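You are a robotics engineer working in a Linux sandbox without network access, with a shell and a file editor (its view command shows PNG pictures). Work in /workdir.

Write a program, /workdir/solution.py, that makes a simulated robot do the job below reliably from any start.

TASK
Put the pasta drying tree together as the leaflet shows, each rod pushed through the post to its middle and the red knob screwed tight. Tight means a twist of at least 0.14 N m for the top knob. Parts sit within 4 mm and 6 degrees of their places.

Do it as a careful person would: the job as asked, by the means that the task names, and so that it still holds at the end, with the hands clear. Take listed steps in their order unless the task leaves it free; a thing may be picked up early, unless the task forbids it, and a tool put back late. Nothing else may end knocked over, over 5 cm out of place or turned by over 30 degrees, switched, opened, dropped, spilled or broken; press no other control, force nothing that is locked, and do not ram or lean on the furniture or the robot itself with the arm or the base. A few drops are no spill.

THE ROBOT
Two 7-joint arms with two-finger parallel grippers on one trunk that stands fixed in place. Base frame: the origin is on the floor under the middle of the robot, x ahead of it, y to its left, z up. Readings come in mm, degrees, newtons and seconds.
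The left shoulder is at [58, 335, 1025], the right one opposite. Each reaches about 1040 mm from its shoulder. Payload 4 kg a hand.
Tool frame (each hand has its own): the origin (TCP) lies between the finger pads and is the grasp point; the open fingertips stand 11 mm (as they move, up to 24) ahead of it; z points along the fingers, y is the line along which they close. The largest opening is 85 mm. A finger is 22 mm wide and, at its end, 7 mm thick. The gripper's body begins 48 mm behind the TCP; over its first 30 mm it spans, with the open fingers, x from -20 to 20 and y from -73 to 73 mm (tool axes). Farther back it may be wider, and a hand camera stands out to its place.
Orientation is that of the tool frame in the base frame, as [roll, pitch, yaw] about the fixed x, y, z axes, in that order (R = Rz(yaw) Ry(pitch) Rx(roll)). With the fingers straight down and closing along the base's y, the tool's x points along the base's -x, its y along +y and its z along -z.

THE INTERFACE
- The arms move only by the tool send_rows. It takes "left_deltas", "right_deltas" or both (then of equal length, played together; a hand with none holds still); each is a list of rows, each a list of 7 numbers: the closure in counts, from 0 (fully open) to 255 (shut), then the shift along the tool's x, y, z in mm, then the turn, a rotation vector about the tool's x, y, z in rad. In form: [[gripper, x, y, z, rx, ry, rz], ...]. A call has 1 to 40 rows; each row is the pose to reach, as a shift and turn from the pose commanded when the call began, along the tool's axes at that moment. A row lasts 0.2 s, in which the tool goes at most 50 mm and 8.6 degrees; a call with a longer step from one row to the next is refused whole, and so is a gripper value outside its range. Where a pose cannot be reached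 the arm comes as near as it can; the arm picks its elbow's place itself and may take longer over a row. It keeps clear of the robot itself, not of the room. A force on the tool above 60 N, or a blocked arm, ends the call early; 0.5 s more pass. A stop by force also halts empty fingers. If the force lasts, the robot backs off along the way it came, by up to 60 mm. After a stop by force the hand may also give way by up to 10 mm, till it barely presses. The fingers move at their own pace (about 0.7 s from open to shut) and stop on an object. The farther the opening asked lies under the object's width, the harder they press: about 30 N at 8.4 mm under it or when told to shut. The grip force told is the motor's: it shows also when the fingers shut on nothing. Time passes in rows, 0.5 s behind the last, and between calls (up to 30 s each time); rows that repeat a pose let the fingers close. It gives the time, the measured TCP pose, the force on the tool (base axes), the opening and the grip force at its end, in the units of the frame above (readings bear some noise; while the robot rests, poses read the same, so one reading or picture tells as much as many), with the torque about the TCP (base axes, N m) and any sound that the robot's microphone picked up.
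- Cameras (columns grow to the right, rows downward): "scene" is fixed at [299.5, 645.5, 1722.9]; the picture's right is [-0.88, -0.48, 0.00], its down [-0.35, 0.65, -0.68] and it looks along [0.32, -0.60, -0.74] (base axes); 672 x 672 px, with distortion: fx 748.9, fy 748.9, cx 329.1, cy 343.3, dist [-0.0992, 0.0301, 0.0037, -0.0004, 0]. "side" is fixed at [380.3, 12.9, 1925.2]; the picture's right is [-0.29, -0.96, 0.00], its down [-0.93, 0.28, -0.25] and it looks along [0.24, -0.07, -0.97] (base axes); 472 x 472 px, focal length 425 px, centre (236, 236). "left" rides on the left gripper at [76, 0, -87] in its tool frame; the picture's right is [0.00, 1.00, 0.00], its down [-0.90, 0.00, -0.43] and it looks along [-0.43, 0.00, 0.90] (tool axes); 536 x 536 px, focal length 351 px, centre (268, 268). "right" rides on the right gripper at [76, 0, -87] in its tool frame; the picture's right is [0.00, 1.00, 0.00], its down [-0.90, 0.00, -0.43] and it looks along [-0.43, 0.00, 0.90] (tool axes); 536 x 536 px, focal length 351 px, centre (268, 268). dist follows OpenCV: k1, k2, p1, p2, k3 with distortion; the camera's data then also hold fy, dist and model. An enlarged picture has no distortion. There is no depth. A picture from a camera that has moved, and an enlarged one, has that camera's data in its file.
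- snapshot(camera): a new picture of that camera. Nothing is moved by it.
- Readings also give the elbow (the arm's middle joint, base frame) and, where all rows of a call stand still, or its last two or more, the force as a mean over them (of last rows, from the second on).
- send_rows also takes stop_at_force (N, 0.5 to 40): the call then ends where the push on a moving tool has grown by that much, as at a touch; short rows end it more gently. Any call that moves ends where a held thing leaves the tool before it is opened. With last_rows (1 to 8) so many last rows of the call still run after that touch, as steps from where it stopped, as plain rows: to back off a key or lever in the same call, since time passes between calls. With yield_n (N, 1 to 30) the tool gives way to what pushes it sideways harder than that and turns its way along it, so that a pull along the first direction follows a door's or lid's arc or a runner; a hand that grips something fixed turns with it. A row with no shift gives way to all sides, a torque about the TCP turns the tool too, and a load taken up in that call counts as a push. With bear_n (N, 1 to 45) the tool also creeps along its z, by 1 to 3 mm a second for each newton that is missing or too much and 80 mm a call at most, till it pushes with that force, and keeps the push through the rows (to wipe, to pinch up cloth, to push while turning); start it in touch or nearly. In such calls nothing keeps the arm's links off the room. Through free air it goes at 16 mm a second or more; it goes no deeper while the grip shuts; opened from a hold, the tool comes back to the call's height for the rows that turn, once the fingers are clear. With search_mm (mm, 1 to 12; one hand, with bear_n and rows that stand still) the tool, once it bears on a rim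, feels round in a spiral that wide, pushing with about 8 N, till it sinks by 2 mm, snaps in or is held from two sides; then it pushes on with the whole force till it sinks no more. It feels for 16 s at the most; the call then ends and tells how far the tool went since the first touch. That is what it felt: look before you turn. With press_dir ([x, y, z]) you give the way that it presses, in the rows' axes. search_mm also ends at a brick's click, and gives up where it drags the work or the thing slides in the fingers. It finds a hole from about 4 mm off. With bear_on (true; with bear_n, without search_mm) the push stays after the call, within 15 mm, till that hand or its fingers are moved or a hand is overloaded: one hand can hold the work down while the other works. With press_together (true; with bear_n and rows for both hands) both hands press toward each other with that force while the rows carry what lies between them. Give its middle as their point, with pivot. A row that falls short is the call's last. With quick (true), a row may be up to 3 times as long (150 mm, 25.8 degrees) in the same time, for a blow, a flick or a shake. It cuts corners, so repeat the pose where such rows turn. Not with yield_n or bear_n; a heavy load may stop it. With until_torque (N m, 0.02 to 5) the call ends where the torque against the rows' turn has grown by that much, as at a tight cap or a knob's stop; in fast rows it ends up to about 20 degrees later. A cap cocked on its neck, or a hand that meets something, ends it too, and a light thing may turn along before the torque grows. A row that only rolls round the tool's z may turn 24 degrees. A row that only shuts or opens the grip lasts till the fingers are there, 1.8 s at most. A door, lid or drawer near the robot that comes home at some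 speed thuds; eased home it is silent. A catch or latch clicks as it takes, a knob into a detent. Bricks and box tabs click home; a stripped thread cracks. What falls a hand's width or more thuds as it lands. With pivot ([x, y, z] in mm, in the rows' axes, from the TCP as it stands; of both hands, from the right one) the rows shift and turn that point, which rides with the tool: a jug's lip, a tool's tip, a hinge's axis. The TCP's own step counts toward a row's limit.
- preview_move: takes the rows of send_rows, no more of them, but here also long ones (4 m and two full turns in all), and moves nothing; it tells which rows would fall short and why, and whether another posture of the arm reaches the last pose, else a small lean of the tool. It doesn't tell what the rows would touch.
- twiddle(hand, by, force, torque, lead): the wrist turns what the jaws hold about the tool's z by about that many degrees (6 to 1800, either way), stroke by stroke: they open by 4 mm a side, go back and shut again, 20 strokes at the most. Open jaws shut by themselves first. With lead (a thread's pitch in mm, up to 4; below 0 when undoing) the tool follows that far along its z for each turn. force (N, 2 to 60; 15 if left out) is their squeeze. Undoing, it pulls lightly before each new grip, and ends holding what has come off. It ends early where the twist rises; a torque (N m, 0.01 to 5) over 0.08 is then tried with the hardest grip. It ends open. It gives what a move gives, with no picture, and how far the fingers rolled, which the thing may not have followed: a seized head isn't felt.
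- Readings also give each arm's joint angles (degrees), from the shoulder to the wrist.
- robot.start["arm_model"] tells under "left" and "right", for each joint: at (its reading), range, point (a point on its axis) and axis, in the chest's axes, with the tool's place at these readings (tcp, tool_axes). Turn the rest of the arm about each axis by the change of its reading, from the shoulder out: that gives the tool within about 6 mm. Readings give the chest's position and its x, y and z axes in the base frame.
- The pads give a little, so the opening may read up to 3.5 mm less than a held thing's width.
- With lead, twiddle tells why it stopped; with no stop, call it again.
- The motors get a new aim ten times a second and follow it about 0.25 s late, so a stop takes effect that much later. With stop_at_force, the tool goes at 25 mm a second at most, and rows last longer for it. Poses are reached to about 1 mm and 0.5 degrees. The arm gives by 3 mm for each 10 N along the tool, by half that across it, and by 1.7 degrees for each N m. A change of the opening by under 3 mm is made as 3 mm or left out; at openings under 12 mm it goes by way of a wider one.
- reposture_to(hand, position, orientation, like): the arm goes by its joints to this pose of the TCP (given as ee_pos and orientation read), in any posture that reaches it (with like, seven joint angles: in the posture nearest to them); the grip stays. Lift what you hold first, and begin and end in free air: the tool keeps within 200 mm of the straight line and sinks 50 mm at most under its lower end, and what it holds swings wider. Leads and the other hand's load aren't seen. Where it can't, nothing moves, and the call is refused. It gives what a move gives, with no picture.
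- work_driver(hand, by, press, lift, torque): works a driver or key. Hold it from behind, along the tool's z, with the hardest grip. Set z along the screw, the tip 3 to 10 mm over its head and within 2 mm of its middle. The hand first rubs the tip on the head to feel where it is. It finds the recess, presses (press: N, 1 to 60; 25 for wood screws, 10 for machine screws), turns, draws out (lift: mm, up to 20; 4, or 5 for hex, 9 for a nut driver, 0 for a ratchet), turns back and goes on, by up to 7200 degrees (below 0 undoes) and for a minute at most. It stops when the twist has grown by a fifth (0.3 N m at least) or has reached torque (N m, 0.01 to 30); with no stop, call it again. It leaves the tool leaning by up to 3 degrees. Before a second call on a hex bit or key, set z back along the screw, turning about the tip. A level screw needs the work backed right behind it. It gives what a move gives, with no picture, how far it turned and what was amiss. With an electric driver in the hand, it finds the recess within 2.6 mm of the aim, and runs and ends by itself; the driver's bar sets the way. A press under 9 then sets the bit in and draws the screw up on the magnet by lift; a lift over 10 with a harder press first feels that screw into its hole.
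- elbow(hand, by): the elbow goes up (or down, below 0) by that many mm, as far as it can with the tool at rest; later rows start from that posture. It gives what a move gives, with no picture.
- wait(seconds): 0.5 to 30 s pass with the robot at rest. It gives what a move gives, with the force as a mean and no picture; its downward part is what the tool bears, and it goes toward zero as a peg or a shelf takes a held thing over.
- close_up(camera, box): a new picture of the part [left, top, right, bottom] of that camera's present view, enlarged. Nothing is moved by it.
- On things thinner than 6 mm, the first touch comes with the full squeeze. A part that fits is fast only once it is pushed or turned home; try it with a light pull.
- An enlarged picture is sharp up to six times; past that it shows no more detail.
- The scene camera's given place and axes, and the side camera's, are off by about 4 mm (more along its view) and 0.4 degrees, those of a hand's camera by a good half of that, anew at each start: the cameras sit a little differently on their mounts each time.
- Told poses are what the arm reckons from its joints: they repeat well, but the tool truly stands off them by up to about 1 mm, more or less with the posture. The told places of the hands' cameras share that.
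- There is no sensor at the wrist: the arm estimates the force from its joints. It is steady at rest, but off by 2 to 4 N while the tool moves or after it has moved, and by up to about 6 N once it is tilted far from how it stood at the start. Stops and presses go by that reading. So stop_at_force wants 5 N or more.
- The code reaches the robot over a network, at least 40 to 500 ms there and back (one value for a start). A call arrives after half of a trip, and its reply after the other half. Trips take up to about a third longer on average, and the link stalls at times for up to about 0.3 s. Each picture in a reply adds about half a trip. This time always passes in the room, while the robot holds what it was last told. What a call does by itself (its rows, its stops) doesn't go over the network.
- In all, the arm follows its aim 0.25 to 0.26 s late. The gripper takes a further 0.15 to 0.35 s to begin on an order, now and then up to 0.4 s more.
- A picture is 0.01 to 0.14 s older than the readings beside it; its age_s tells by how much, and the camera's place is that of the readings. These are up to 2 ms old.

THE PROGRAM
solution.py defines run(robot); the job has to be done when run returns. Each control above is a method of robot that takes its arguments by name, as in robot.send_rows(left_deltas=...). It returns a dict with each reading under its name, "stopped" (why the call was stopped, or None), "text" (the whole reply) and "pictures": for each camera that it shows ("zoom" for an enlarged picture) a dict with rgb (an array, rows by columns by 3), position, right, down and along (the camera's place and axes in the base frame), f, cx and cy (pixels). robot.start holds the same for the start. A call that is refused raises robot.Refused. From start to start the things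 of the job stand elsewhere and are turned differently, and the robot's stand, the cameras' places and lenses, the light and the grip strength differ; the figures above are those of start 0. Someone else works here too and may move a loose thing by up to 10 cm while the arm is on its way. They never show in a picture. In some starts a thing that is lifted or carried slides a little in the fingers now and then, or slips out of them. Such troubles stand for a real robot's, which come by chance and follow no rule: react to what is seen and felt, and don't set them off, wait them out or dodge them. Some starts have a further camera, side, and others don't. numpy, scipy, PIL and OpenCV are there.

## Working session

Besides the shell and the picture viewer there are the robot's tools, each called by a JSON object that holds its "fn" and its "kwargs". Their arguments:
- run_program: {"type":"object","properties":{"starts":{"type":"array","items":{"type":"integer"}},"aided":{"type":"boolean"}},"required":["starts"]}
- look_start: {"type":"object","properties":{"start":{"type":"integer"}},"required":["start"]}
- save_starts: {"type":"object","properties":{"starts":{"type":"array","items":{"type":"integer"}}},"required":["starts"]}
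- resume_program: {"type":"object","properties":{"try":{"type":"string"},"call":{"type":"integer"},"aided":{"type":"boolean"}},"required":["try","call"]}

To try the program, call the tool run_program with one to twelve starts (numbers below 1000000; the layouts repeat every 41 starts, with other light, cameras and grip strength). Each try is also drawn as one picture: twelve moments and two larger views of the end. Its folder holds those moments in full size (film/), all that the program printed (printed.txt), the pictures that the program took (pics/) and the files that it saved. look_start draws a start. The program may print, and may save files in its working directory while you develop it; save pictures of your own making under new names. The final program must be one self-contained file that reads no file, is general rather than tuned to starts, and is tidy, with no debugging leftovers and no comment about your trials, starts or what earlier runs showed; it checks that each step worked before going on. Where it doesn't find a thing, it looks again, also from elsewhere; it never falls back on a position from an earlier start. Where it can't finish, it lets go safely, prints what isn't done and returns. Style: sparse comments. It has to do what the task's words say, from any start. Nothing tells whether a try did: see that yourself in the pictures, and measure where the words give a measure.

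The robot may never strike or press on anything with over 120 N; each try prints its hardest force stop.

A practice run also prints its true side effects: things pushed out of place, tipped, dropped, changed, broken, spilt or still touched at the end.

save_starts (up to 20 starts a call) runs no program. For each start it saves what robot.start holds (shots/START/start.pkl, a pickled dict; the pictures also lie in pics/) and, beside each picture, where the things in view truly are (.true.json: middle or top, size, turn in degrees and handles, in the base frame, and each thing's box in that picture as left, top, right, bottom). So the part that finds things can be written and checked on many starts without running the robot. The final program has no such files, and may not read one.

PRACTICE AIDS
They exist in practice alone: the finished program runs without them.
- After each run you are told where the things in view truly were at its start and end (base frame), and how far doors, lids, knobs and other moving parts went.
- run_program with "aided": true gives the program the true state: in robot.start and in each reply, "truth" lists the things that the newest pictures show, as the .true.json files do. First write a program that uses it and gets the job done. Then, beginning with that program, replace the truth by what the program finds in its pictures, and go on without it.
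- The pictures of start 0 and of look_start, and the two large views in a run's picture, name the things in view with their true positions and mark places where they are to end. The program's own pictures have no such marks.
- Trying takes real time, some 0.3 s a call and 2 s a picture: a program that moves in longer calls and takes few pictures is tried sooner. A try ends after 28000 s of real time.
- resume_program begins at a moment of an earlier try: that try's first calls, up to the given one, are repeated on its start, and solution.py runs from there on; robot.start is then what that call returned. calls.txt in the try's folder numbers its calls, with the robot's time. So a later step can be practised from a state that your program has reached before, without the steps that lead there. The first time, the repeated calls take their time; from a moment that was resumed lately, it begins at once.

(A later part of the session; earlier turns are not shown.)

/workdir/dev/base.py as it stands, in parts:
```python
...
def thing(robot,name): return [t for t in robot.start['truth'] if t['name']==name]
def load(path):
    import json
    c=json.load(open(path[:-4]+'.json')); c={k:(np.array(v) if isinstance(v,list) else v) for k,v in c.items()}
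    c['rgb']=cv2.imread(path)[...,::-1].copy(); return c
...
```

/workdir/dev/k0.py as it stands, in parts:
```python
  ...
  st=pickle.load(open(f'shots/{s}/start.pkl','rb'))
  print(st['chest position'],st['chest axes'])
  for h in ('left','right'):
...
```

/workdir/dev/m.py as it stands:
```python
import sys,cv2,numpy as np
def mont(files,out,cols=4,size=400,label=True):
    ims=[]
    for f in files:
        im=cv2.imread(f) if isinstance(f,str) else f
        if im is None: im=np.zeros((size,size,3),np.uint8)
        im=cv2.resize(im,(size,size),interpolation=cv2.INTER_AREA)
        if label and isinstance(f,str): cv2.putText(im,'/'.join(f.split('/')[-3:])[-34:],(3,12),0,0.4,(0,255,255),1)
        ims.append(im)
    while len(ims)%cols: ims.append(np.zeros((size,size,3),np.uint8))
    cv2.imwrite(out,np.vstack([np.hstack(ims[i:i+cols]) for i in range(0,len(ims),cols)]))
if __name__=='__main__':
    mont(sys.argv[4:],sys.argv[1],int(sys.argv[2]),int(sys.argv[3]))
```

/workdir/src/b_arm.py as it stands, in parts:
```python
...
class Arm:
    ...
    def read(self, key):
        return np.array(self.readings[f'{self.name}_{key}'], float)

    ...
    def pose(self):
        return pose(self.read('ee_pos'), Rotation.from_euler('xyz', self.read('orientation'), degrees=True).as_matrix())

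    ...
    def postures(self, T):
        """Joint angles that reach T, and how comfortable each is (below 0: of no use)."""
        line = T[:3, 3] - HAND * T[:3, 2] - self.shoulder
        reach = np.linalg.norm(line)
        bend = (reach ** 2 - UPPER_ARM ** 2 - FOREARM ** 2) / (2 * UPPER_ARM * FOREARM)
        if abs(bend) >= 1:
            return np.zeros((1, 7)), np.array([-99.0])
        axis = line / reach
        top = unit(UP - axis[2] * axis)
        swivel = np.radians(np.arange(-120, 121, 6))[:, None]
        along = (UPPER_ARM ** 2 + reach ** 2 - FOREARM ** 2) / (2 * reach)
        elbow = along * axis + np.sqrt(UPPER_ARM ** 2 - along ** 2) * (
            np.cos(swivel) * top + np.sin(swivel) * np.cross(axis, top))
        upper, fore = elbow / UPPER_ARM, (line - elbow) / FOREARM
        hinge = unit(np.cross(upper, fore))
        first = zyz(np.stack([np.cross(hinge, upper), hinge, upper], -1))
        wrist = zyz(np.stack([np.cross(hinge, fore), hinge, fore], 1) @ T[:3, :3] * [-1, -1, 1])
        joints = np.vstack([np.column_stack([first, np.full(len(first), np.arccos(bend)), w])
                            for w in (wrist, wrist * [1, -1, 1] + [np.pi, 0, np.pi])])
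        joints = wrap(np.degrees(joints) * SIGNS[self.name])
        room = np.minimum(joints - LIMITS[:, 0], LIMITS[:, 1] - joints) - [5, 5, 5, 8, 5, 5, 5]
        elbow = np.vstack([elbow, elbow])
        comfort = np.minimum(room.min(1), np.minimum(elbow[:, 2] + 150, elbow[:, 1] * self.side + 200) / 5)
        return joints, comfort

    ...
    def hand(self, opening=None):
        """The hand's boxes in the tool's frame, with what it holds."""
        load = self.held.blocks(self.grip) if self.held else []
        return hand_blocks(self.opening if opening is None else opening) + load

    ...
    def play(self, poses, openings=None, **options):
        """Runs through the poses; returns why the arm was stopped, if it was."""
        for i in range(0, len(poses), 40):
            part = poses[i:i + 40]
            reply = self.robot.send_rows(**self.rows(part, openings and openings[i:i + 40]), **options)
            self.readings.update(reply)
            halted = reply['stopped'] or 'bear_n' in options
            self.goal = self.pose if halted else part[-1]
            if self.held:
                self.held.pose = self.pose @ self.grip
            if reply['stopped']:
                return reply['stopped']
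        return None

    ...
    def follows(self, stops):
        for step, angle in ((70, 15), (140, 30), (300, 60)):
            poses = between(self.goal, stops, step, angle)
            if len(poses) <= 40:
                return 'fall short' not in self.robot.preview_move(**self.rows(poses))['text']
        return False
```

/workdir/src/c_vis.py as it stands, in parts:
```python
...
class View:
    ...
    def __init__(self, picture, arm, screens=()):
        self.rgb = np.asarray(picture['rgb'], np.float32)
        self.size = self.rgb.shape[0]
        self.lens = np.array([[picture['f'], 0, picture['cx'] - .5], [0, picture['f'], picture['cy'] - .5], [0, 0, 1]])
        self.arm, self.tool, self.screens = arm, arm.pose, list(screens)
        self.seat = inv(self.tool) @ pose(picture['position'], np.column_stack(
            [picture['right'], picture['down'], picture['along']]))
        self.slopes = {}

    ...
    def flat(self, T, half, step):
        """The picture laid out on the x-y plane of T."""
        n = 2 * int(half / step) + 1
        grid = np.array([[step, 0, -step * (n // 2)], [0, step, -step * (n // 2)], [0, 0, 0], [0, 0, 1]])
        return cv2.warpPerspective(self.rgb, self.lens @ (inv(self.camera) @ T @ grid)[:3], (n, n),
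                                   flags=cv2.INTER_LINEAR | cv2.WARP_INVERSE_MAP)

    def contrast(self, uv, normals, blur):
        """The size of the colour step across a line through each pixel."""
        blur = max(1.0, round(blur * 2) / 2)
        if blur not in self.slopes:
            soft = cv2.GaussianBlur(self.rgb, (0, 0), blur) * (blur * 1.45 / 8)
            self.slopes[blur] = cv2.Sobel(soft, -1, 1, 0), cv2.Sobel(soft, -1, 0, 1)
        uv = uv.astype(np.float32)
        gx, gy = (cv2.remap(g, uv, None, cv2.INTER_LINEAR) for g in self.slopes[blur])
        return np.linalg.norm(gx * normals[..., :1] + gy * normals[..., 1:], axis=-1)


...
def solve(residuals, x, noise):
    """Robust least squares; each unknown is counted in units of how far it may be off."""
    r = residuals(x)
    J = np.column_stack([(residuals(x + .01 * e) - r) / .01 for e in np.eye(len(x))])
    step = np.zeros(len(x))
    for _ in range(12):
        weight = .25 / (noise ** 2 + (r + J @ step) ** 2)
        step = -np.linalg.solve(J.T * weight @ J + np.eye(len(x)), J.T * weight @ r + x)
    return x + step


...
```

View /tmp/a.png

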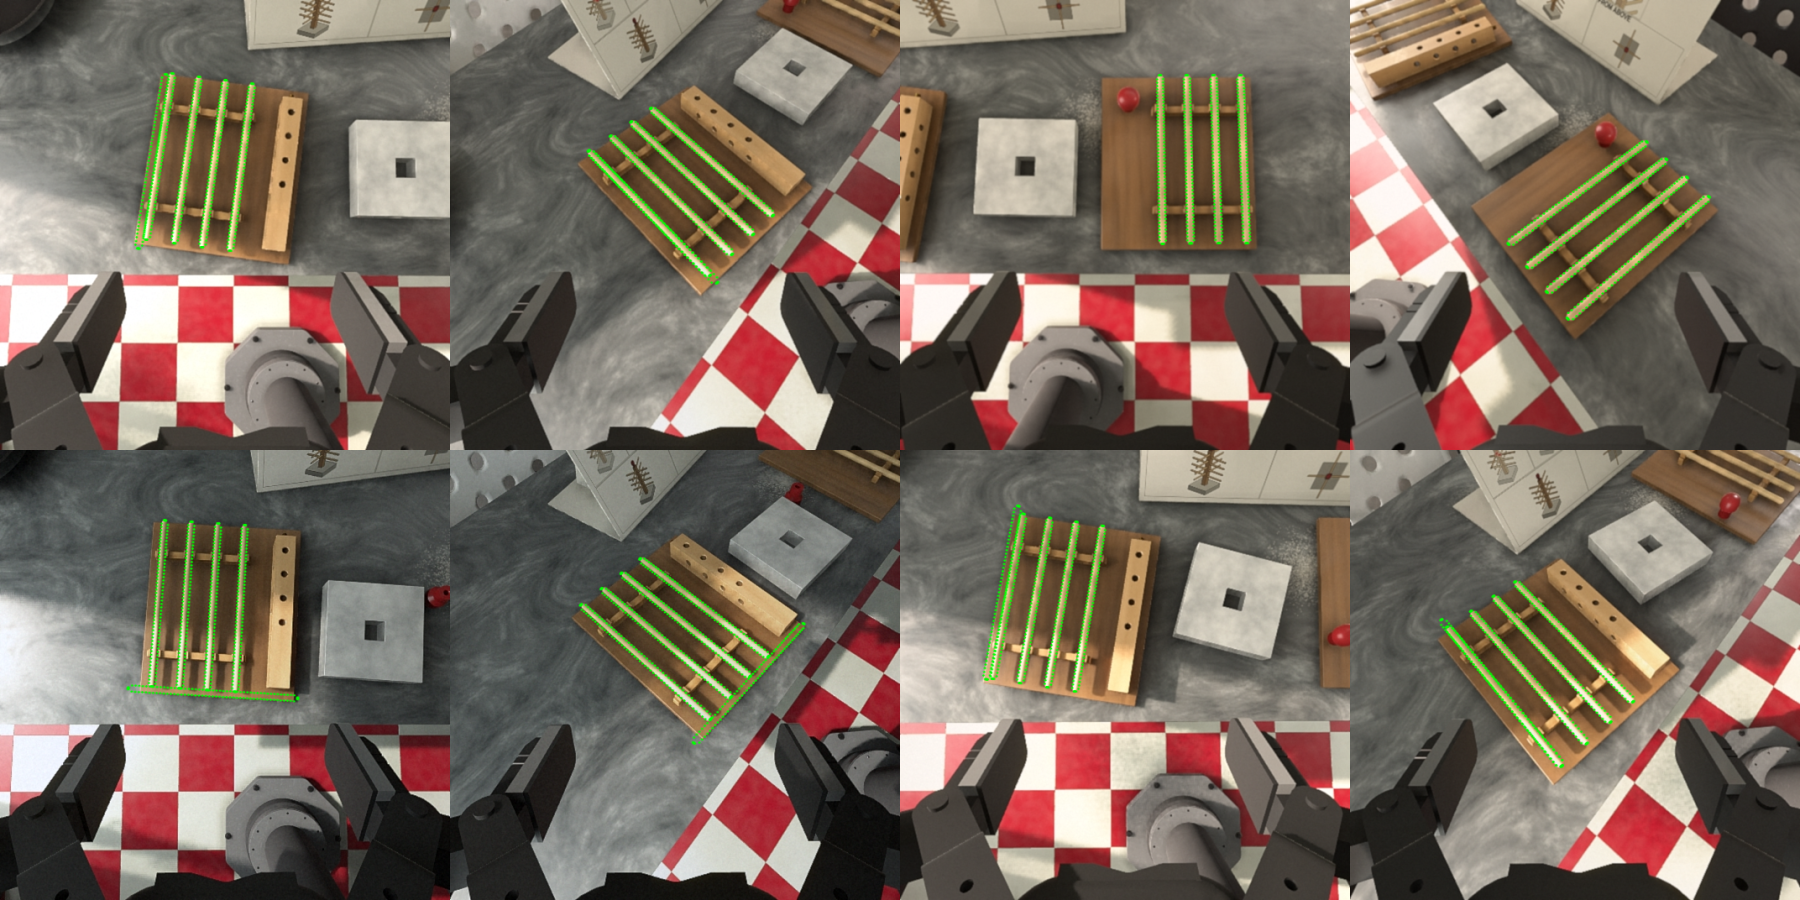

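```bash
cd /workdir/runs && ls | head -20 | tr '\n' ' '; for r in 015_start0 016_start0 017_start0; do echo "== $r"; tail -n +2 $r/solution.py | head -60; tail -n 8 $r/printed.txt | cut -c1-260; done
```

```text
002_start0 004_start0 005_start0 006_start0 007_start0 008_start0 009_start0 010_start0 011_start0 012_start0 013_start0 014_start0 015_start0 016_start0 017_start0 018_start41 018_start82 019_start1 020_start0 020_start1 == 015_start0
from base import *
def run(robot):
    b=Bot(robot,(0,counts(52)))
    C=np.array([675.6,-66.3,746]); K=np.array([788,-235,774.])
    def hold(P,hd): T=stance(P,hd,62); return shifted(T,-8*T[:3,2])
    b.move('right',shifted(b.cmd['right'],[0,-50,100]))
    G=hold(K,8)
    b.move('right',shifted(G,[-30,-50,150]),shifted(G,[0,0,40]))
    b.snap('right')
    b.move('right',G,step=15); b.snap('right'); b.jaw('right',255); b.snap('right'); b.zoom_at('right',K,30)
    b.move('right',shifted(G,[0,0,50]),step=10)
    b.move('right',shifted(G,[-120,0,290]),hold(C+[0,0,262+24+20],65),step=25)
    b.move('left',shifted(b.cmd['left'],[-30,100,130]))
    goto(b,'left',look_pose(C+[0,0,260],290,heading(-35)-.45*UP,-UP))
    b.move('right',hold(C+[0,0,262+24+5],65),step=5)
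    b.snap('left'); b.zoom_at('left',C+[0,0,270],40); b.snap('right')
    for dz in (1,-1,-3,-5,-7):
        r=b.move('right',hold(C+[0,0,262+24+dz],65),step=.5,stop_at_force=6)
        if r['stopped']: break
    b.zoom_at('left',C+[0,0,270],40)
repost l t=128.4 p=[534.9,15.7,1051.8] err=[0.2,-0.1,-0.1,-0.2,0.0,-0.1] F=[-0.2,-0.6,0.3] M=[0.4,0.16,0.03] gap=85.3 gf=0.0 q=[69,43,24,138,-33,-84,-7] 
repost l t=131.2 p=[531.9,34.5,1051.2] err=[0.3,-0.0,0.2,0.3,-0.1,0.3] F=[1.7,-1.5,1.8] M=[0.61,0.29,-0.04] gap=85.3 gf=0.2 q=[45,39,23,145,7,-94,-13] 
move r t=132.4 p=[675.2,-69.0,1042.6] err=[1.2,0.7,-1.5,0.0,0.3,-0.3] F=[-1.3,-1.5,-0.9] M=[0.08,-0.09,-0.14] gap=35.1 gf=30.1 q=[-7,45,-47,59,15,65,37] 
move r t=135.0 p=[675.2,-68.7,1038.6] err=[1.2,1.0,-1.5,0.0,0.3,-0.3] F=[-1.8,-1.1,-1.0] M=[0.06,-0.15,-0.2] gap=35.1 gf=30.0 q=[-7,45,-47,59,15,64,37] 
move r t=136.3 p=[675.2,-68.9,1037.5] err=[1.2,0.8,-0.6,0.0,0.3,-0.3] F=[-1.3,-0.5,-0.9] M=[0.0,-0.16,-0.18] gap=35.1 gf=29.9 q=[-7,45,-47,59,15,64,37] 
move r t=137.7 p=[675.4,-69.2,1034.9] err=[1.4,0.5,-1.2,-0.0,0.2,-0.2] F=[-1.0,-0.9,-1.3] M=[-0.12,0.0,-0.31] gap=35.1 gf=30.1 q=[-7,45,-47,60,15,63,37] 
move r t=139.1 p=[675.1,-69.3,1034.9] err=[1.1,0.4,0.8,0.0,0.1,-0.3] F=[-1.4,-0.2,1.6] M=[-0.22,-0.02,-0.17] gap=35.1 gf=29.2 q=[-7,45,-47,60,15,63,37] 
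move r t=140.4 p=[675.2,-68.9,1034.8] err=[1.2,0.8,2.7,0.0,0.1,-0.3] F=[-1.9,-0.6,4.2] M=[-0.21,-0.01,-0.17] gap=35.1 gf=29.7 q=[-7,45,-47,60,15,63,37] 
== 016_start0
from base import *
def run(robot):
    b=Bot(robot,(0,255))
    T=b.T('right'); P=T[:3,3]+8*T[:3,2]; C=np.array([675.6,-66.3,746])
    def at(a,dz=0):
        R=rot(UP,a); return pose(P+R@(T[:3,3]-P)+[0,0,dz],R@T[:3,:3])
    def kn():
        r=b.r.snapshot(camera='scene'); print([(t['name'][:4],t['centre'],t['yaw'],t['tilt']) for t in r['truth'] if t['name'] in('top knob','marble foot')])
    for i in range(10):
        dz=-i*.3
        b.move('right',*[at(a,dz-.3*a/-90) for a in np.linspace(0,-90,14)[1:]],turn=8)
        b.jaw('right',counts(48))
        b.move('right',*[at(a,dz-.3) for a in np.linspace(-90,0,14)[1:]],turn=8)
        kn()
        if i in (0,4,9): b.zoom_at('left',C+[0,0,270],40)
        b.jaw('right',255)
move r t=220.8 p=[697.1,-236.7,975.3] err=[0.5,-1.5,-0.5,-0.0,0.1,-0.1] F=[0.4,-0.8,1.1] M=[-0.11,0.29,-0.27] gap=48.0 gf=0.1 q=[0,32,-14,85,15,37,-12] 
[('marb', [676.0, -66.0, 755.0], 89.0, 0), ('top ', [637.0, -277.0, 767.0], -89.0, 71)]
jaw r t=222.4 p=[697.1,-236.2,975.7] err= F=[0.3,-1.1,1.4] M=[-0.09,0.29,-0.2] gap=0.0 gf=23.3 q=[0,32,-14,85,15,37,-12] 
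move r t=225.6 p=[700.8,-231.9,974.7] err=[0.9,-0.9,-0.8,0.1,-0.1,0.0] F=[-0.5,-1.8,-0.8] M=[-0.24,0.06,-0.27] gap=0.0 gf=23.4 q=[26,57,20,35,12,94,-97] 
jaw r t=227.2 p=[700.8,-232.2,974.2] err= F=[-0.9,-1.9,-1.2] M=[-0.25,-0.07,-0.17] gap=48.0 gf=0.1 q=[26,57,20,34,12,94,-97] 
move r t=230.3 p=[697.5,-235.6,975.2] err=[0.9,-0.4,-0.3,-0.0,0.2,0.2] F=[0.5,-0.4,0.0] M=[-0.15,0.25,-0.09] gap=48.0 gf=0.1 q=[0,32,-14,84,15,37,-11] 
[('marb', [676.0, -66.0, 755.0], 89.0, 0), ('top ', [637.0, -277.0, 767.0], -89.0, 71)]
jaw r t=232.1 p=[697.8,-236.1,975.1] err= F=[-0.1,-0.6,0.4] M=[-0.17,0.21,-0.11] gap=0.0 gf=23.2 q=[0,32,-14,84,14,37,-11] 
== 017_start0
from base import *
def run(robot):
    b=Bot(robot,(0,counts(52)))
    C=np.array([675.6,-66.3,746]); K=np.array([788,-235,774.])
    def hold(P,hd): T=stance(P,hd,62); return shifted(T,-8*T[:3,2])
    b.move('right',shifted(b.cmd['right'],[0,-50,100]))
    G=hold(K,8)
    b.move('right',shifted(G,[-30,-50,150]),shifted(G,[0,0,40]))
    b.move('right',G,step=15); b.jaw('right',255)
    b.move('right',shifted(G,[0,0,50]),step=10)
    b.move('right',shifted(G,[-120,0,290]),hold(C+[0,0,262+24+20],65),step=25)
    if b.last['right_finger_gap']<30: return
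    b.move('left',shifted(b.cmd['left'],[-30,100,130]))
    goto(b,'left',look_pose(C+[0,0,260],290,heading(-35)-.45*UP,-UP))
    P=C+[-1,-.8,262+24-5]
    b.move('right',hold(P+[0,0,10],65),step=5)
    b.move('right',hold(P,65),step=.7,stop_at_force=6)
    def kn():
        r=b.r.snapshot(camera='scene'); print([(t['name'][:4],t['centre'],t['yaw'],t['tilt']) for t in r['truth'] if t['name'] in('top knob','marble foot')])
    for i in range(8):
        if b.last['right_finger_gap']<30: return
        dz=-i*.3
        b.move('right',*[hold(P+[0,0,dz-.3*a/-90],65+a) for a in np.linspace(0,-90,14)[1:]],turn=8)
        b.jaw('right',counts(48))
        b.move('right',*[hold(P+[0,0,dz-.3],65+a) for a in np.linspace(-90,0,14)[1:]],turn=8)
        kn()
        if i in (0,4,7): b.zoom_at('left',C+[0,0,270],40)
        b.jaw('right',255)
move r t=110.2 p=[672.2,-319.0,977.5] err=[0.6,0.2,0.5,-0.2,0.0,-0.1] F=[-0.2,0.0,0.2] M=[0.14,0.22,-0.03] gap=52.4 gf=0.1 q=[-41,73,-76,49,16,85,85] 
move r t=114.1 p=[784.3,-235.2,820.9] err=[0.0,0.3,-0.2,-0.3,0.1,-0.0] F=[-0.3,-0.9,-1.3] M=[-0.14,-0.02,-0.26] gap=52.4 gf=0.1 q=[0,54,-15,74,25,28,-18] 
move r t=115.2 p=[784.5,-236.1,780.4] err=[0.2,-0.6,-0.7,-0.2,0.2,0.0] F=[-0.4,-1.0,-0.5] M=[-0.12,-0.12,-0.13] gap=52.4 gf=0.1 q=[0,57,-14,75,28,23,-20] 
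jaw r t=117.2 p=[784.4,-236.2,780.7] err= F=[-0.6,-1.2,-0.7] M=[-0.1,-0.18,-0.1] gap=35.1 gf=29.6 q=[0,57,-14,75,28,23,-20] 
move r t=118.8 p=[784.3,-235.8,831.1] err=[0.0,-0.3,0.0,-0.2,0.1,0.0] F=[-1.3,0.4,-1.5] M=[-0.41,-0.22,-0.2] gap=35.1 gf=30.5 q=[-1,53,-17,73,27,29,-18] 
move r t=120.1 p=[748.7,-235.1,902.3] err=[74.7,-165.4,-156.8,-0.2,-0.2,-57.0] F=[-2.4,-0.4,-0.7] M=[-0.21,-0.32,-0.15] gap=0.0 gf=9.3 q=[-2,44,-19,79,25,33,-18] stopped in row 4 (right hand): the held thing left the tool; the commanded pose is now the measure
     ['stopped in row 4 (right hand): the held thing left the tool; the commanded pose is now the measured one']
```

```bash
cd /workdir && mkdir -p dev/old && cp src/*.py dev/old/ && rm src/*.py && cat > src/a_geo.py <<'E'
"""Puts the pasta drying tree together: post into the foot, eight rods from the bottom up, knob on top."""
import itertools
from collections import namedtuple
from functools import partial

import cv2
import numpy as np
from scipy.spatial.transform import Rotation

X, Y, UP = np.eye(3)

# Sizes in mm. A part's frame has z along its axis: the foot's and a board's lie in their top faces,
# the post's and the knob's in their lower ends, a rod's in its middle.
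TABLE = 740.0
BOARD_HALF, BOARD_HEIGHT, CRADLE_HEIGHT = (150.0, 130.0), 10.0, 14.0
FOOT_HALF, FOOT_HEIGHT, SOCKET_DEPTH = 80.0, 30.0, 24.0
POST_HALF, POST_LENGTH, STUD = 16.0, 250.0, 12.0
HOLES = [85.0 + 20 * i for i in range(8)]
ROD_HALF, ROD_RADIUS = 140.0, 5.0
KNOB_RADIUS, KNOB_WAIST, KNOB_HEIGHT, THREAD = 18.0, 24.0, 40.0, 1.25
KNOB_NECK = [(0, 12), (14.3, 12)]
KNOB_HEAD = [(14.3, 12), (19, 17.4), (30, 18), (37, 14.2), (40, 7)]


class Trouble(Exception):
    """A step didn't work out."""


# ---------------------------------------------------------------- geometry

def unit(v):
    v = np.asarray(v, float)
    return v / np.linalg.norm(v, axis=-1, keepdims=True)


def heading(angle):
    return np.array([np.cos(np.radians(angle)), np.sin(np.radians(angle)), 0.0])


def bearing(v):
    return np.degrees(np.arctan2(v[1], v[0]))


def wrap(angle, period=360):
    return (angle + period / 2) % period - period / 2


def turn(axis, angle):
    return Rotation.from_rotvec(unit(axis) * np.radians(angle)).as_matrix()


def pose(place=(0, 0, 0), axes=np.eye(3)):
    T = np.eye(4)
    T[:3, :3], T[:3, 3] = axes, place
    return T


def frame(place, z, x=(.001, 0, -1)):
    z = unit(z)
    x = unit(x - np.dot(x, z) * z)
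    return pose(place, np.column_stack([x, np.cross(z, x), z]))


def stance(place, course, pitch):
    """A tool pose that points along a course, pitched down, with the camera on top."""
    c, s = np.cos(np.radians(pitch)), np.sin(np.radians(pitch))
    return frame(place, c * heading(course) - s * UP, s * heading(course) + c * UP)


def inv(T):
    return np.linalg.inv(T)


def apply(T, points):
    return np.asarray(points, float) @ T[:3, :3].T + T[:3, 3]


def shifted(T, shift):
    return pose(T[:3, 3] + shift, T[:3, :3])


def along(T, distance):
    return shifted(T, distance * T[:3, 2])


def turned(T, axis, angle, pivot):
    R = turn(axis, angle)
    return pose(pivot - R @ pivot, R) @ T


def nudged(T, twist):
    """T moved by a shift (mm) and a turn (degrees) in its own axes."""
    return T @ pose(twist[:3], Rotation.from_rotvec(np.radians(twist[3:6])).as_matrix())


def twist_between(A, B):
    D = inv(A) @ B
    return np.r_[D[:3, 3], np.degrees(Rotation.from_matrix(D[:3, :3]).as_rotvec())]


def apart(A, B):
    twist = twist_between(A, B)
    return np.linalg.norm(twist[:3]), np.linalg.norm(twist[3:])


def tilt(T):
    return np.degrees(np.arccos(np.clip(T[2, 2], -1, 1)))


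def squared_up(T, like):
    """The quarter turn of an upright frame that comes nearest to another frame."""
    course = bearing(like[:3, 0])
    return pose(T[:3, 3], turn(UP, course + wrap(bearing(T[:3, 0]) - course, 90)))


def between(start, stops, step, angle, ease=False):
    poses = []
    for stop in stops:
        far, wide = apart(start, stop)
        n = max(1, int(np.ceil(max(far / step, wide / angle) * (1.6 if ease else 1))))
        shares = np.arange(1, n + 1) / n
        twist = twist_between(start, stop)
        poses += [nudged(start, twist * share) for share in ((1 - np.cos(np.pi * shares)) / 2 if ease else shares)]
        start = stop
    return poses


def block(T, low, high):
    low, high = np.array(low, float), np.array(high, float)
    return T @ pose((low + high) / 2), np.abs(high - low) / 2


def placed(T, blocks, growth=0.0):
    return [(T @ B, half + growth) for B, half in blocks]


def skin(blocks, spacing=9.0):
    """Points on the edges and faces of boxes; coarser on big ones."""
    points = []
    for T, half in blocks:
        pitch = max(spacing, half.min() / 2)
        grid = np.array(list(itertools.product(*[np.linspace(-h, h, int(2 * h / pitch) + 2) for h in half])))
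        points.append(apply(T, grid[(np.abs(grid) > half - 1e-6).any(1)]))
    return np.vstack(points)


def clearance(poses, points, blocks, most=60.0):
    """For each pose, the least distance from the points that ride on it to any of the boxes."""
    centre = (points.min(0) + points.max(0)) / 2
    radius = np.linalg.norm(points - centre, axis=1).max()
    least = np.full(len(poses), most)
    for T, half in blocks:
        local = inv(T) @ np.asarray(poses)
        near = np.linalg.norm(np.maximum(np.abs(local[:, :3, :3] @ centre + local[:, :3, 3]) - half, 0), axis=1)
        near = near < radius + least
        if near.any():
            gaps = np.abs(local[near, :3, :3] @ points.T + local[near, :3, 3:]) - half[:, None]
            least[near] = np.minimum(least[near], gaps.max(1).min(1))
    return least


def unhidden(eye, points, blocks):
    free = np.ones(len(points), bool)
    for T, half in blocks:
        start = apply(inv(T), eye)
        if (np.abs(start) > half + 3).any():
            way = apply(inv(T), points) - start + 1e-9
            a, b = (-half - 1 - start) / way, (half + 1 - start) / way
            enter, leave = np.minimum(a, b).max(1), np.maximum(a, b).min(1)
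            free &= ~((enter < leave) & (enter > 0) & (enter < 1))
    return free
E
cat > src/b_parts.py <<'E'
# ---------------------------------------------------------------- parts

# How a hand holds a part that stands upright: at what height, pitched how far, how deep between the pads
# and how far off the part's axis.
Hold = namedtuple('Hold', 'height pitch sink rise', defaults=(12.0, 0.0))


def gripping(hold, spin):
    return along(stance(hold.height * UP - hold.rise * heading(spin), spin, hold.pitch), -hold.sink)


def stroke(a, b, spacing=6.0, trim=2.0):
    """Rows of point and tangent along a straight edge."""
    a, b = np.array(a, float), np.array(b, float)
    length = np.linalg.norm(b - a)
    steps = np.linspace(trim, length - trim, int(length / spacing) + 2)[:, None]
    return np.hstack([a + steps * unit(b - a), 0 * steps + unit(b - a)])


def ring(centre, u, v, radius, n=12):
    a = np.linspace(0, 2 * np.pi, n, endpoint=False)[:, None]
    return np.hstack([centre + radius * (np.cos(a) * u + np.sin(a) * v), np.cos(a) * v - np.sin(a) * u])


def box_edges(box, eye, spacings):
    corners, edges = np.array(box, float), []
    facing = np.array([eye < corners[0], eye > corners[1]])
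    for k, spacing in enumerate(spacings):
        i, j = (k + 1) % 3, (k + 2) % 3
        for s, t in itertools.product((0, 1), repeat=2):
            if spacing and (facing[s, i] or facing[t, j]):
                a, b = corners.copy()
                a[i], a[j] = b[i], b[j] = corners[s, i], corners[t, j]
                edges.append(stroke(a, b, spacing))
    return np.vstack(edges)


def hole_axis(i):
    return X if i % 2 else Y


class Part:
    """A thing with a pose, boxes that enclose it, and the edges that it shows to an eye in its own frame."""
    centre, boxes, askew = 0.0, [], 5.0

    def __init__(self, T):
        self.pose = T

    @property
    def middle(self):
        return apply(self.pose, self.centre * UP)

    @property
    def axis(self):
        return self.pose[:3, 2]

    def blocks(self, T=None):
        return [block(self.pose if T is None else T, low, high) for low, high in self.boxes]

    def corners(self, T=None):
        return apply(self.pose if T is None else T, list(itertools.product(*zip(*self.boxes[0]))))

    def frames(self):
        return [self.pose]

    def settle(self):
        """Lays a part that nearly rests on a level surface right onto it."""
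        T = self.frames()[0]
        upward = max(np.vstack([T[:3, :3].T, -T[:3, :3].T]), key=lambda v: v[2])
        lean = np.degrees(np.arccos(min(upward[2], 1)))
        if lean < self.askew:
            T = turned(T, np.cross(upward, UP) + 1e-9, lean, self.middle)
            drop = min(TABLE + np.array(self.levels) - self.corners(T)[:, 2].min(), key=abs)
            self.pose = shifted(T, drop * UP) if abs(drop) < 5.5 else self.pose


class Foot(Part):
    name = 'foot'
    boxes = [((-FOOT_HALF, -FOOT_HALF, -FOOT_HEIGHT), (FOOT_HALF, FOOT_HALF, 0))]

    def outline(self, eye):
        return box_edges(self.boxes[0], eye, (6, 6, 6))


class Board(Part):
    boxes = [(-np.r_[BOARD_HALF, BOARD_HEIGHT], np.r_[BOARD_HALF, 0])]
    boxes += [((x - 7, -48, 0), (x + 7, 122, 20)) for x in (-80, 80)]

    def outline(self, eye):
        return box_edges(self.boxes[0], eye, (10, 10, 0))


class Post(Part):
    name, centre, width, opening, levels = 'post', POST_LENGTH / 2, 2 * POST_HALF, 58.0, (0, BOARD_HEIGHT)
    boxes = [((-POST_HALF, -POST_HALF, 0), (POST_HALF, POST_HALF, POST_LENGTH)),
             ((-4, -4, POST_LENGTH), (4, 4, POST_LENGTH + STUD))]
    spins = (0, 90, 180, 270)
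    holds = [Hold(115, 0), Hold(100, 0), Hold(125, -8), Hold(150, -15), Hold(125, 20), Hold(140, 40),
             Hold(150, 140), Hold(150, 160), Hold(170, 180), Hold(110, -40), Hold(110, -25), Hold(110, 205)]

    def outline(self, eye):
        edges = [box_edges(self.boxes[0], eye, (3, 3, 6))]
        for i, height in enumerate(HOLES):
            out = hole_axis(i) * np.sign(eye @ hole_axis(i))
            centre = POST_HALF * out + height * UP
            if unit(eye - centre) @ out > .4:
                edges.append(ring(centre, UP, np.cross(out, UP), 5.5))
        return np.vstack(edges)


class Rod(Part):
    name, width, opening, askew = 'rod', 2 * ROD_RADIUS, 28.0, 1.5
    levels = (0, BOARD_HEIGHT, BOARD_HEIGHT + CRADLE_HEIGHT)
    boxes = [((-ROD_RADIUS, -ROD_RADIUS, -ROD_HALF), (ROD_RADIUS, ROD_RADIUS, ROD_HALF))]
    spins = (0, -15, 15, -30, 30)
    holds = [Hold(height, pitch, 12, rise) for rise in (0, 7, 13) for height in (-45, -65, -100) for pitch in (-50, -38)]

    def frames(self):
        return [frame(self.middle, s * self.axis) for s in (1, -1)]

    def outline(self, eye):
        toward = unit(eye * [1, 1, 0])
        across = np.cross(UP, toward)
        edges = [stroke(s * ROD_RADIUS * across - ROD_HALF * UP, s * ROD_RADIUS * across + ROD_HALF * UP, 6, 5)
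                 for s in (-1, 1)]
        for s in (-1, 1):
            rims = [s * ROD_HALF * UP + t * 3 * toward for t in (-1, 1)]
            rims += [s * (ROD_HALF - 3) * UP + t * ROD_RADIUS * toward for t in (-1, 1)]
            rim = max(rims, key=lambda p: s * (p[2] - eye[2]) / (np.linalg.norm(eye[:2]) - p @ toward))
            edges.append(stroke(rim - 1.5 * across, rim + 1.5 * across, .5, 0))
        return np.vstack(edges)


class Knob(Part):
    name, centre, width, opening, askew = 'knob', 22.0, 2 * KNOB_RADIUS, 52.0, 8.0
    levels = (0, BOARD_HEIGHT, FOOT_HEIGHT)
    boxes = [((-KNOB_RADIUS, -KNOB_RADIUS, 0), (KNOB_RADIUS, KNOB_RADIUS, KNOB_HEIGHT))]
    spins = range(0, 360, 15)
    holds = [Hold(KNOB_WAIST, pitch) for pitch in (55, 45, 35, 65, 25, 15, 5, 125, 135, 145, 115, 155, 165, 175)]
    holds += [Hold(KNOB_WAIST - 3, pitch) for pitch in (210, 220, 235, -30, -40, -55, -15, 195)]
    rims = [np.vstack([ring(z * UP, X, Y, radius, 36)[:, :3] for z, radius in profile])
            for profile in (KNOB_NECK, KNOB_HEAD)]

    def frames(self):
        return [frame(self.pose[:3, 3], self.axis)]

    def outline(self, eye):
        lens = inv(frame(eye, KNOB_WAIST * UP - eye))

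        def drawn(points):
            p = apply(lens, points)
            return (p[:, :2] / p[:, 2:] * np.linalg.norm(eye)).astype(np.float32)
        hulls = [rims[cv2.convexHull(drawn(rims), returnPoints=False)[:, 0]] for rims in self.rims]
        edges = []
        for hull, other in (hulls, hulls[::-1]):
            loop = np.vstack([hull, hull[:1]])
            run = np.r_[0, np.cumsum(np.linalg.norm(np.diff(drawn(loop), axis=0), axis=1) + 1e-6)]
            at = np.arange(0, run[-1], 1.5)
            k = np.searchsorted(run, at, 'right') - 1
            way = loop[k + 1] - loop[k]
            points = loop[k] + way * ((at - run[k]) / np.diff(run)[k])[:, None]
            border = drawn(other)
            clear = [cv2.pointPolygonTest(border, p.tolist(), True) < -1 for p in drawn(points)]
            edges.append(np.hstack([points, unit(way + 1e-9)])[clear])
        return np.vstack(edges)
E
cat > src/c_arm.py <<'E'
# ---------------------------------------------------------------- arms

UPPER_ARM, FOREARM, HAND = 420.8, 314.4, 309.5
LIMITS = np.array([[-170, 170], [-121, 121], [-150, 150], [10, 140], [-140, 140], [-112, 112], [-168, 168]])
SIGNS = {'left': np.array([-1, 1, 1, 1, 1, 1, 1]), 'right': np.array([1, 1, -1, 1, -1, 1, -1])}
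CAMERA = pose((76, 0, -87), np.array([[0, 1, 0], [-.9026, 0, -.4305], [-.4305, 0, .9026]]).T)
WIDE = 85.0


def aim(target, course, elevation, distance, roll=0.0):
    """A tool pose whose camera looks down at a target, which shows a little above the picture's middle."""
    sight = stance(target, course, elevation)[:3, 2]
    T = stance(target - distance * sight, course, elevation + 11)
    return turned(frame(T[:3, 3], T[:3, 2], T[:3, 1]), sight, roll, T[:3, 3]) @ inv(CAMERA)


def link(a, b, radius):
    return block(frame(a, b - a), (-radius, -radius, 0), (radius, radius, np.linalg.norm(b - a)))


def hand_blocks(gap):
    tip, y, span = 24 - 13 * (gap / WIDE) ** 2, gap / 2, 62 + 13 * gap / WIDE
    boxes = [((-20, -span, -98), (20, span, -50)), ((-38, -38, -160), (38, 38, -85)),
             ((-57, -22, -120), (-35, 22, -80)), ((66, -14, -114), (97, 14, -82)),
             ((35, -50, -160), (80, 50, -138)), ((-50, -50, -360), (50, 50, -160))]
    for s in (-1, 1):
        boxes += [((-11, s * y, tip - 12), (11, s * (y + 8), tip)),
                  ((-11, s * y, tip - 48), (11, s * (y + 14), tip - 12)),
                  ((-19, s * y, tip - 70), (19, s * (y + 32), tip - 48))]
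    return [block(np.eye(4), a, b) for a, b in boxes]


def zyz(M):
    return np.stack([np.arctan2(M[:, 1, 2], M[:, 0, 2]), np.arccos(np.clip(M[:, 2, 2], -1, 1)),
                     np.arctan2(M[:, 2, 1], -M[:, 2, 0])], -1)


class Arm:
    def __init__(self, robot, name, readings):
        self.robot, self.name, self.readings = robot, name, readings
        self.side = 1 if name == 'left' else -1
        self.shoulder = np.array(readings['chest position']) + [60, 332 * self.side, 0]
        self.rest = stance([470, 470 * self.side, 1090], -15 * self.side, 55)
        self.goal, self.opening = self.pose, WIDE
        self.mount = np.eye(4)
        self.held = self.grip = self.source = self.exit = None

    def read(self, key):
        return np.array(self.readings[f'{self.name}_{key}'], float)

    @property
    def pose(self):
        return pose(self.read('ee_pos'), Rotation.from_euler('xyz', self.read('orientation'), degrees=True).as_matrix())

    @property
    def gap(self):
        return float(self.read('finger_gap'))

    def grips(self, part):
        return -4 < self.gap - part.width < 3

    def tool_at(self, joints):
        angles = joints * SIGNS[self.name]
        upper = Rotation.from_euler('ZYZ', angles[:3], degrees=True).as_matrix()
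        fore = upper @ turn(Y, angles[3])
        hand = fore @ Rotation.from_euler('ZYZ', angles[4:], degrees=True).as_matrix()
        return pose(self.shoulder + (UPPER_ARM * upper + FOREARM * fore + HAND * hand)[:, 2], hand * [-1, -1, 1])

    def postures(self, T):
        """Joint angles that reach T, and how comfortable each is (below 0: of no use)."""
        line = T[:3, 3] - HAND * T[:3, 2] - self.shoulder
        reach = np.linalg.norm(line)
        bend = (reach ** 2 - UPPER_ARM ** 2 - FOREARM ** 2) / (2 * UPPER_ARM * FOREARM)
        if abs(bend) >= 1:
            return np.zeros((1, 7)), np.array([-99.0])
        axis = line / reach
        top = unit(UP - axis[2] * axis)
        swivel = np.radians(np.arange(-120, 121, 6))[:, None]
        run = (UPPER_ARM ** 2 + reach ** 2 - FOREARM ** 2) / (2 * reach)
        elbow = run * axis + np.sqrt(UPPER_ARM ** 2 - run ** 2) * (
            np.cos(swivel) * top + np.sin(swivel) * np.cross(axis, top))
        upper, fore = elbow / UPPER_ARM, (line - elbow) / FOREARM
        hinge = unit(np.cross(upper, fore))
        first = zyz(np.stack([np.cross(hinge, upper), hinge, upper], -1))
        wrist = zyz(np.stack([np.cross(hinge, fore), hinge, fore], 1) @ T[:3, :3] * [-1, -1, 1])
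        joints = np.vstack([np.column_stack([first, np.full(len(first), np.arccos(bend)), w])
                            for w in (wrist, wrist * [1, -1, 1] + [np.pi, 0, np.pi])])
        joints = wrap(np.degrees(joints) * SIGNS[self.name])
        room = np.minimum(joints - LIMITS[:, 0], LIMITS[:, 1] - joints).min(1)
        return joints, np.minimum(room, np.tile(np.minimum(elbow[:, 2] + 100, elbow[:, 1] * self.side + 200), 2) / 5)

    def comfort(self, *poses):
        return min(self.postures(T)[1].max() for T in poses)

    def hand(self):
        """The hand's boxes in the tool's frame, with what it holds."""
        return hand_blocks(self.held.width) + self.held.blocks(self.grip) if self.held else hand_blocks(self.opening)

    def blocks(self):
        T = self.pose
        wrist, elbow = T[:3, 3] - HAND * T[:3, 2], self.read('elbow')
        return placed(T, hand_blocks(max(self.gap, 0))) + [link(elbow, wrist, 55), link(self.shoulder, elbow, 60)]

    def carrying(self, T):
        """The tool pose that brings the held part to T."""
        return T @ inv(self.held.pose) @ self.goal

    def rows(self, poses):
        rows, last = [], np.zeros(3)
        for T in poses:
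            twist = twist_between(self.goal, T)
            spin = np.radians(twist[3:])
            last = min(spin, spin - 2 * np.pi * unit(spin + 1e-12), key=lambda v: np.linalg.norm(v - last))
            rows.append([int(round(255 - 3 * self.opening)), *twist[:3].tolist(), *last.tolist()])
        return {self.name + '_deltas': rows}

    def note(self, reply, goal):
        self.readings.update(reply)
        self.goal = goal if goal is not None and not reply['stopped'] else self.pose
        if self.held and not self.grips(self.held):
            raise Trouble(f'the {self.held.name} slipped out of the {self.name} hand')
        if self.held:
            self.held.pose = self.pose @ self.grip
        return reply['stopped']

    def play(self, poses, **options):
        """Runs through the poses; returns why the arm was stopped, if it was."""
        for i in range(0, len(poses), 40):
            piece = poses[i:i + 40]
            stopped = self.note(self.robot.send_rows(**self.rows(piece), **options),
                                None if 'bear_n' in options else piece[-1])
            if stopped:
                return stopped
        return None

    def go(self, *stops, step=45.0):
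        stopped = self.play(between(self.goal, stops, min(step, 35) if self.held else step, 8, ease=True))
        if stopped or apart(self.pose, stops[-1])[0] > 10:
            raise Trouble(f"the {self.name} hand didn't get where it was sent ({stopped})")

    def feel(self, stop, force, step=4.0):
        return self.play(between(self.goal, [stop], step, 2), stop_at_force=force)

    def jaws(self, opening):
        self.opening = opening
        self.play([self.goal])

    def bend(self, joints):
        T = self.tool_at(joints)
        reply = self.robot.reposture_to(
            hand=self.name, position=T[:3, 3].tolist(), like=joints.tolist(),
            orientation=Rotation.from_matrix(T[:3, :3]).as_euler('xyz', degrees=True).tolist())
        if self.note(reply, T):
            raise Trouble(f"the {self.name} arm couldn't change its posture")

    def follows(self, stops):
        for step, angle in ((70, 15), (140, 30), (300, 60)):
            poses = between(self.goal, stops, step, angle)
            if len(poses) <= 40:
                return 'fall short' not in self.robot.preview_move(**self.rows(poses))['text']
        return False
E
cat > src/d_vis.py <<'E'
# ---------------------------------------------------------------- fitting outlines to pictures

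class View:
    """A picture of a hand's camera, with the things that may hide others in it."""

    def __init__(self, picture, arm, things):
        self.rgb = np.asarray(picture['rgb'], np.float32)
        self.size = self.rgb.shape[0]
        self.lens = np.array([[picture['f'], 0, picture['cx'] - .5], [0, picture['f'], picture['cy'] - .5], [0, 0, 1]])
        self.arm, self.tool = arm, arm.pose
        self.seat = inv(self.tool) @ pose(picture['position'], np.column_stack(
            [picture['right'], picture['down'], picture['along']]))
        self.screens = [(thing, box) for thing in things for box in thing.blocks()]
        self.slopes = {}

    @property
    def camera(self):
        return self.tool @ self.arm.mount @ self.seat

    @property
    def eye(self):
        return self.camera[:3, 3]

    def project(self, points, camera=None):
        p = apply(inv(self.camera if camera is None else camera), points) @ self.lens.T
        return p[..., :2] / np.maximum(p[..., 2:], 1)

    def scale(self, points):
        return self.lens[0, 0] / np.maximum(apply(inv(self.camera), points)[..., 2], 20)

    def ray(self, pixel):
        return unit(self.camera[:3, :3] @ inv(self.lens) @ np.r_[pixel, 1])

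    def edges(self, part, T):
        """The points of a part's outline that are in sight, and the outline's normals in the picture."""
        edges = part.outline(apply(inv(T), self.eye))
        points = apply(T, edges[:, :3])
        uv = self.project(points)
        seen = ((uv > 3) & (uv < self.size - 4)).all(1)
        seen &= unhidden(self.eye, points, [box for thing, box in self.screens if thing is not part])
        way = unit(self.project(apply(T, edges[:, :3] + edges[:, 3:])) - uv + 1e-9)
        return edges[seen, :3], way[seen, ::-1] * [1, -1]

    def flat(self, T, half, step):
        """The picture laid out on the x-y plane of T."""
        n = 2 * int(half / step) + 1
        grid = np.array([[step, 0, -step * (n // 2)], [0, step, -step * (n // 2)], [0, 0, 0], [0, 0, 1]])
        return cv2.warpPerspective(self.rgb, self.lens @ (inv(self.camera) @ T @ grid)[:3], (n, n),
                                   flags=cv2.INTER_LINEAR | cv2.WARP_INVERSE_MAP)

    def contrast(self, uv, normals, blur):
        """The size of the colour step across a line through each pixel."""
        blur = max(1.0, round(blur * 2) / 2)
        if blur not in self.slopes:
            soft = cv2.GaussianBlur(self.rgb, (0, 0), blur) * (blur * 1.45 / 8)
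            self.slopes[blur] = cv2.Sobel(soft, -1, 1, 0), cv2.Sobel(soft, -1, 0, 1)
        uv, normals = uv.astype(np.float32), normals.astype(np.float32)
        gx, gy = (cv2.remap(g, uv, None, cv2.INTER_LINEAR) for g in self.slopes[blur])
        return np.linalg.norm(gx * normals[..., :1] + gy * normals[..., 1:], axis=-1)


def sweep(views, part, axes, *ranges, blur=1.0):
    """Tries every mix of (twist index, reach, step) about the axes, and leaves the part where it fits best."""
    twists = np.zeros((1, 6))
    for index, reach, step in ranges:
        values = np.arange(-int(reach / step), int(reach / step) + 1) * step
        twists = (twists[:, None] + values[:, None] * np.eye(6)[index]).reshape(-1, 6)
    turns = Rotation.from_rotvec(np.radians(twists[:, 3:])).as_matrix()
    local = inv(axes) @ part.pose
    score = -1e-4 * np.abs(twists).sum(1)
    for view in views:
        points, normals = view.edges(part, part.pose)
        if len(points):
            soft = blur * np.median(view.scale(apply(part.pose, points)))
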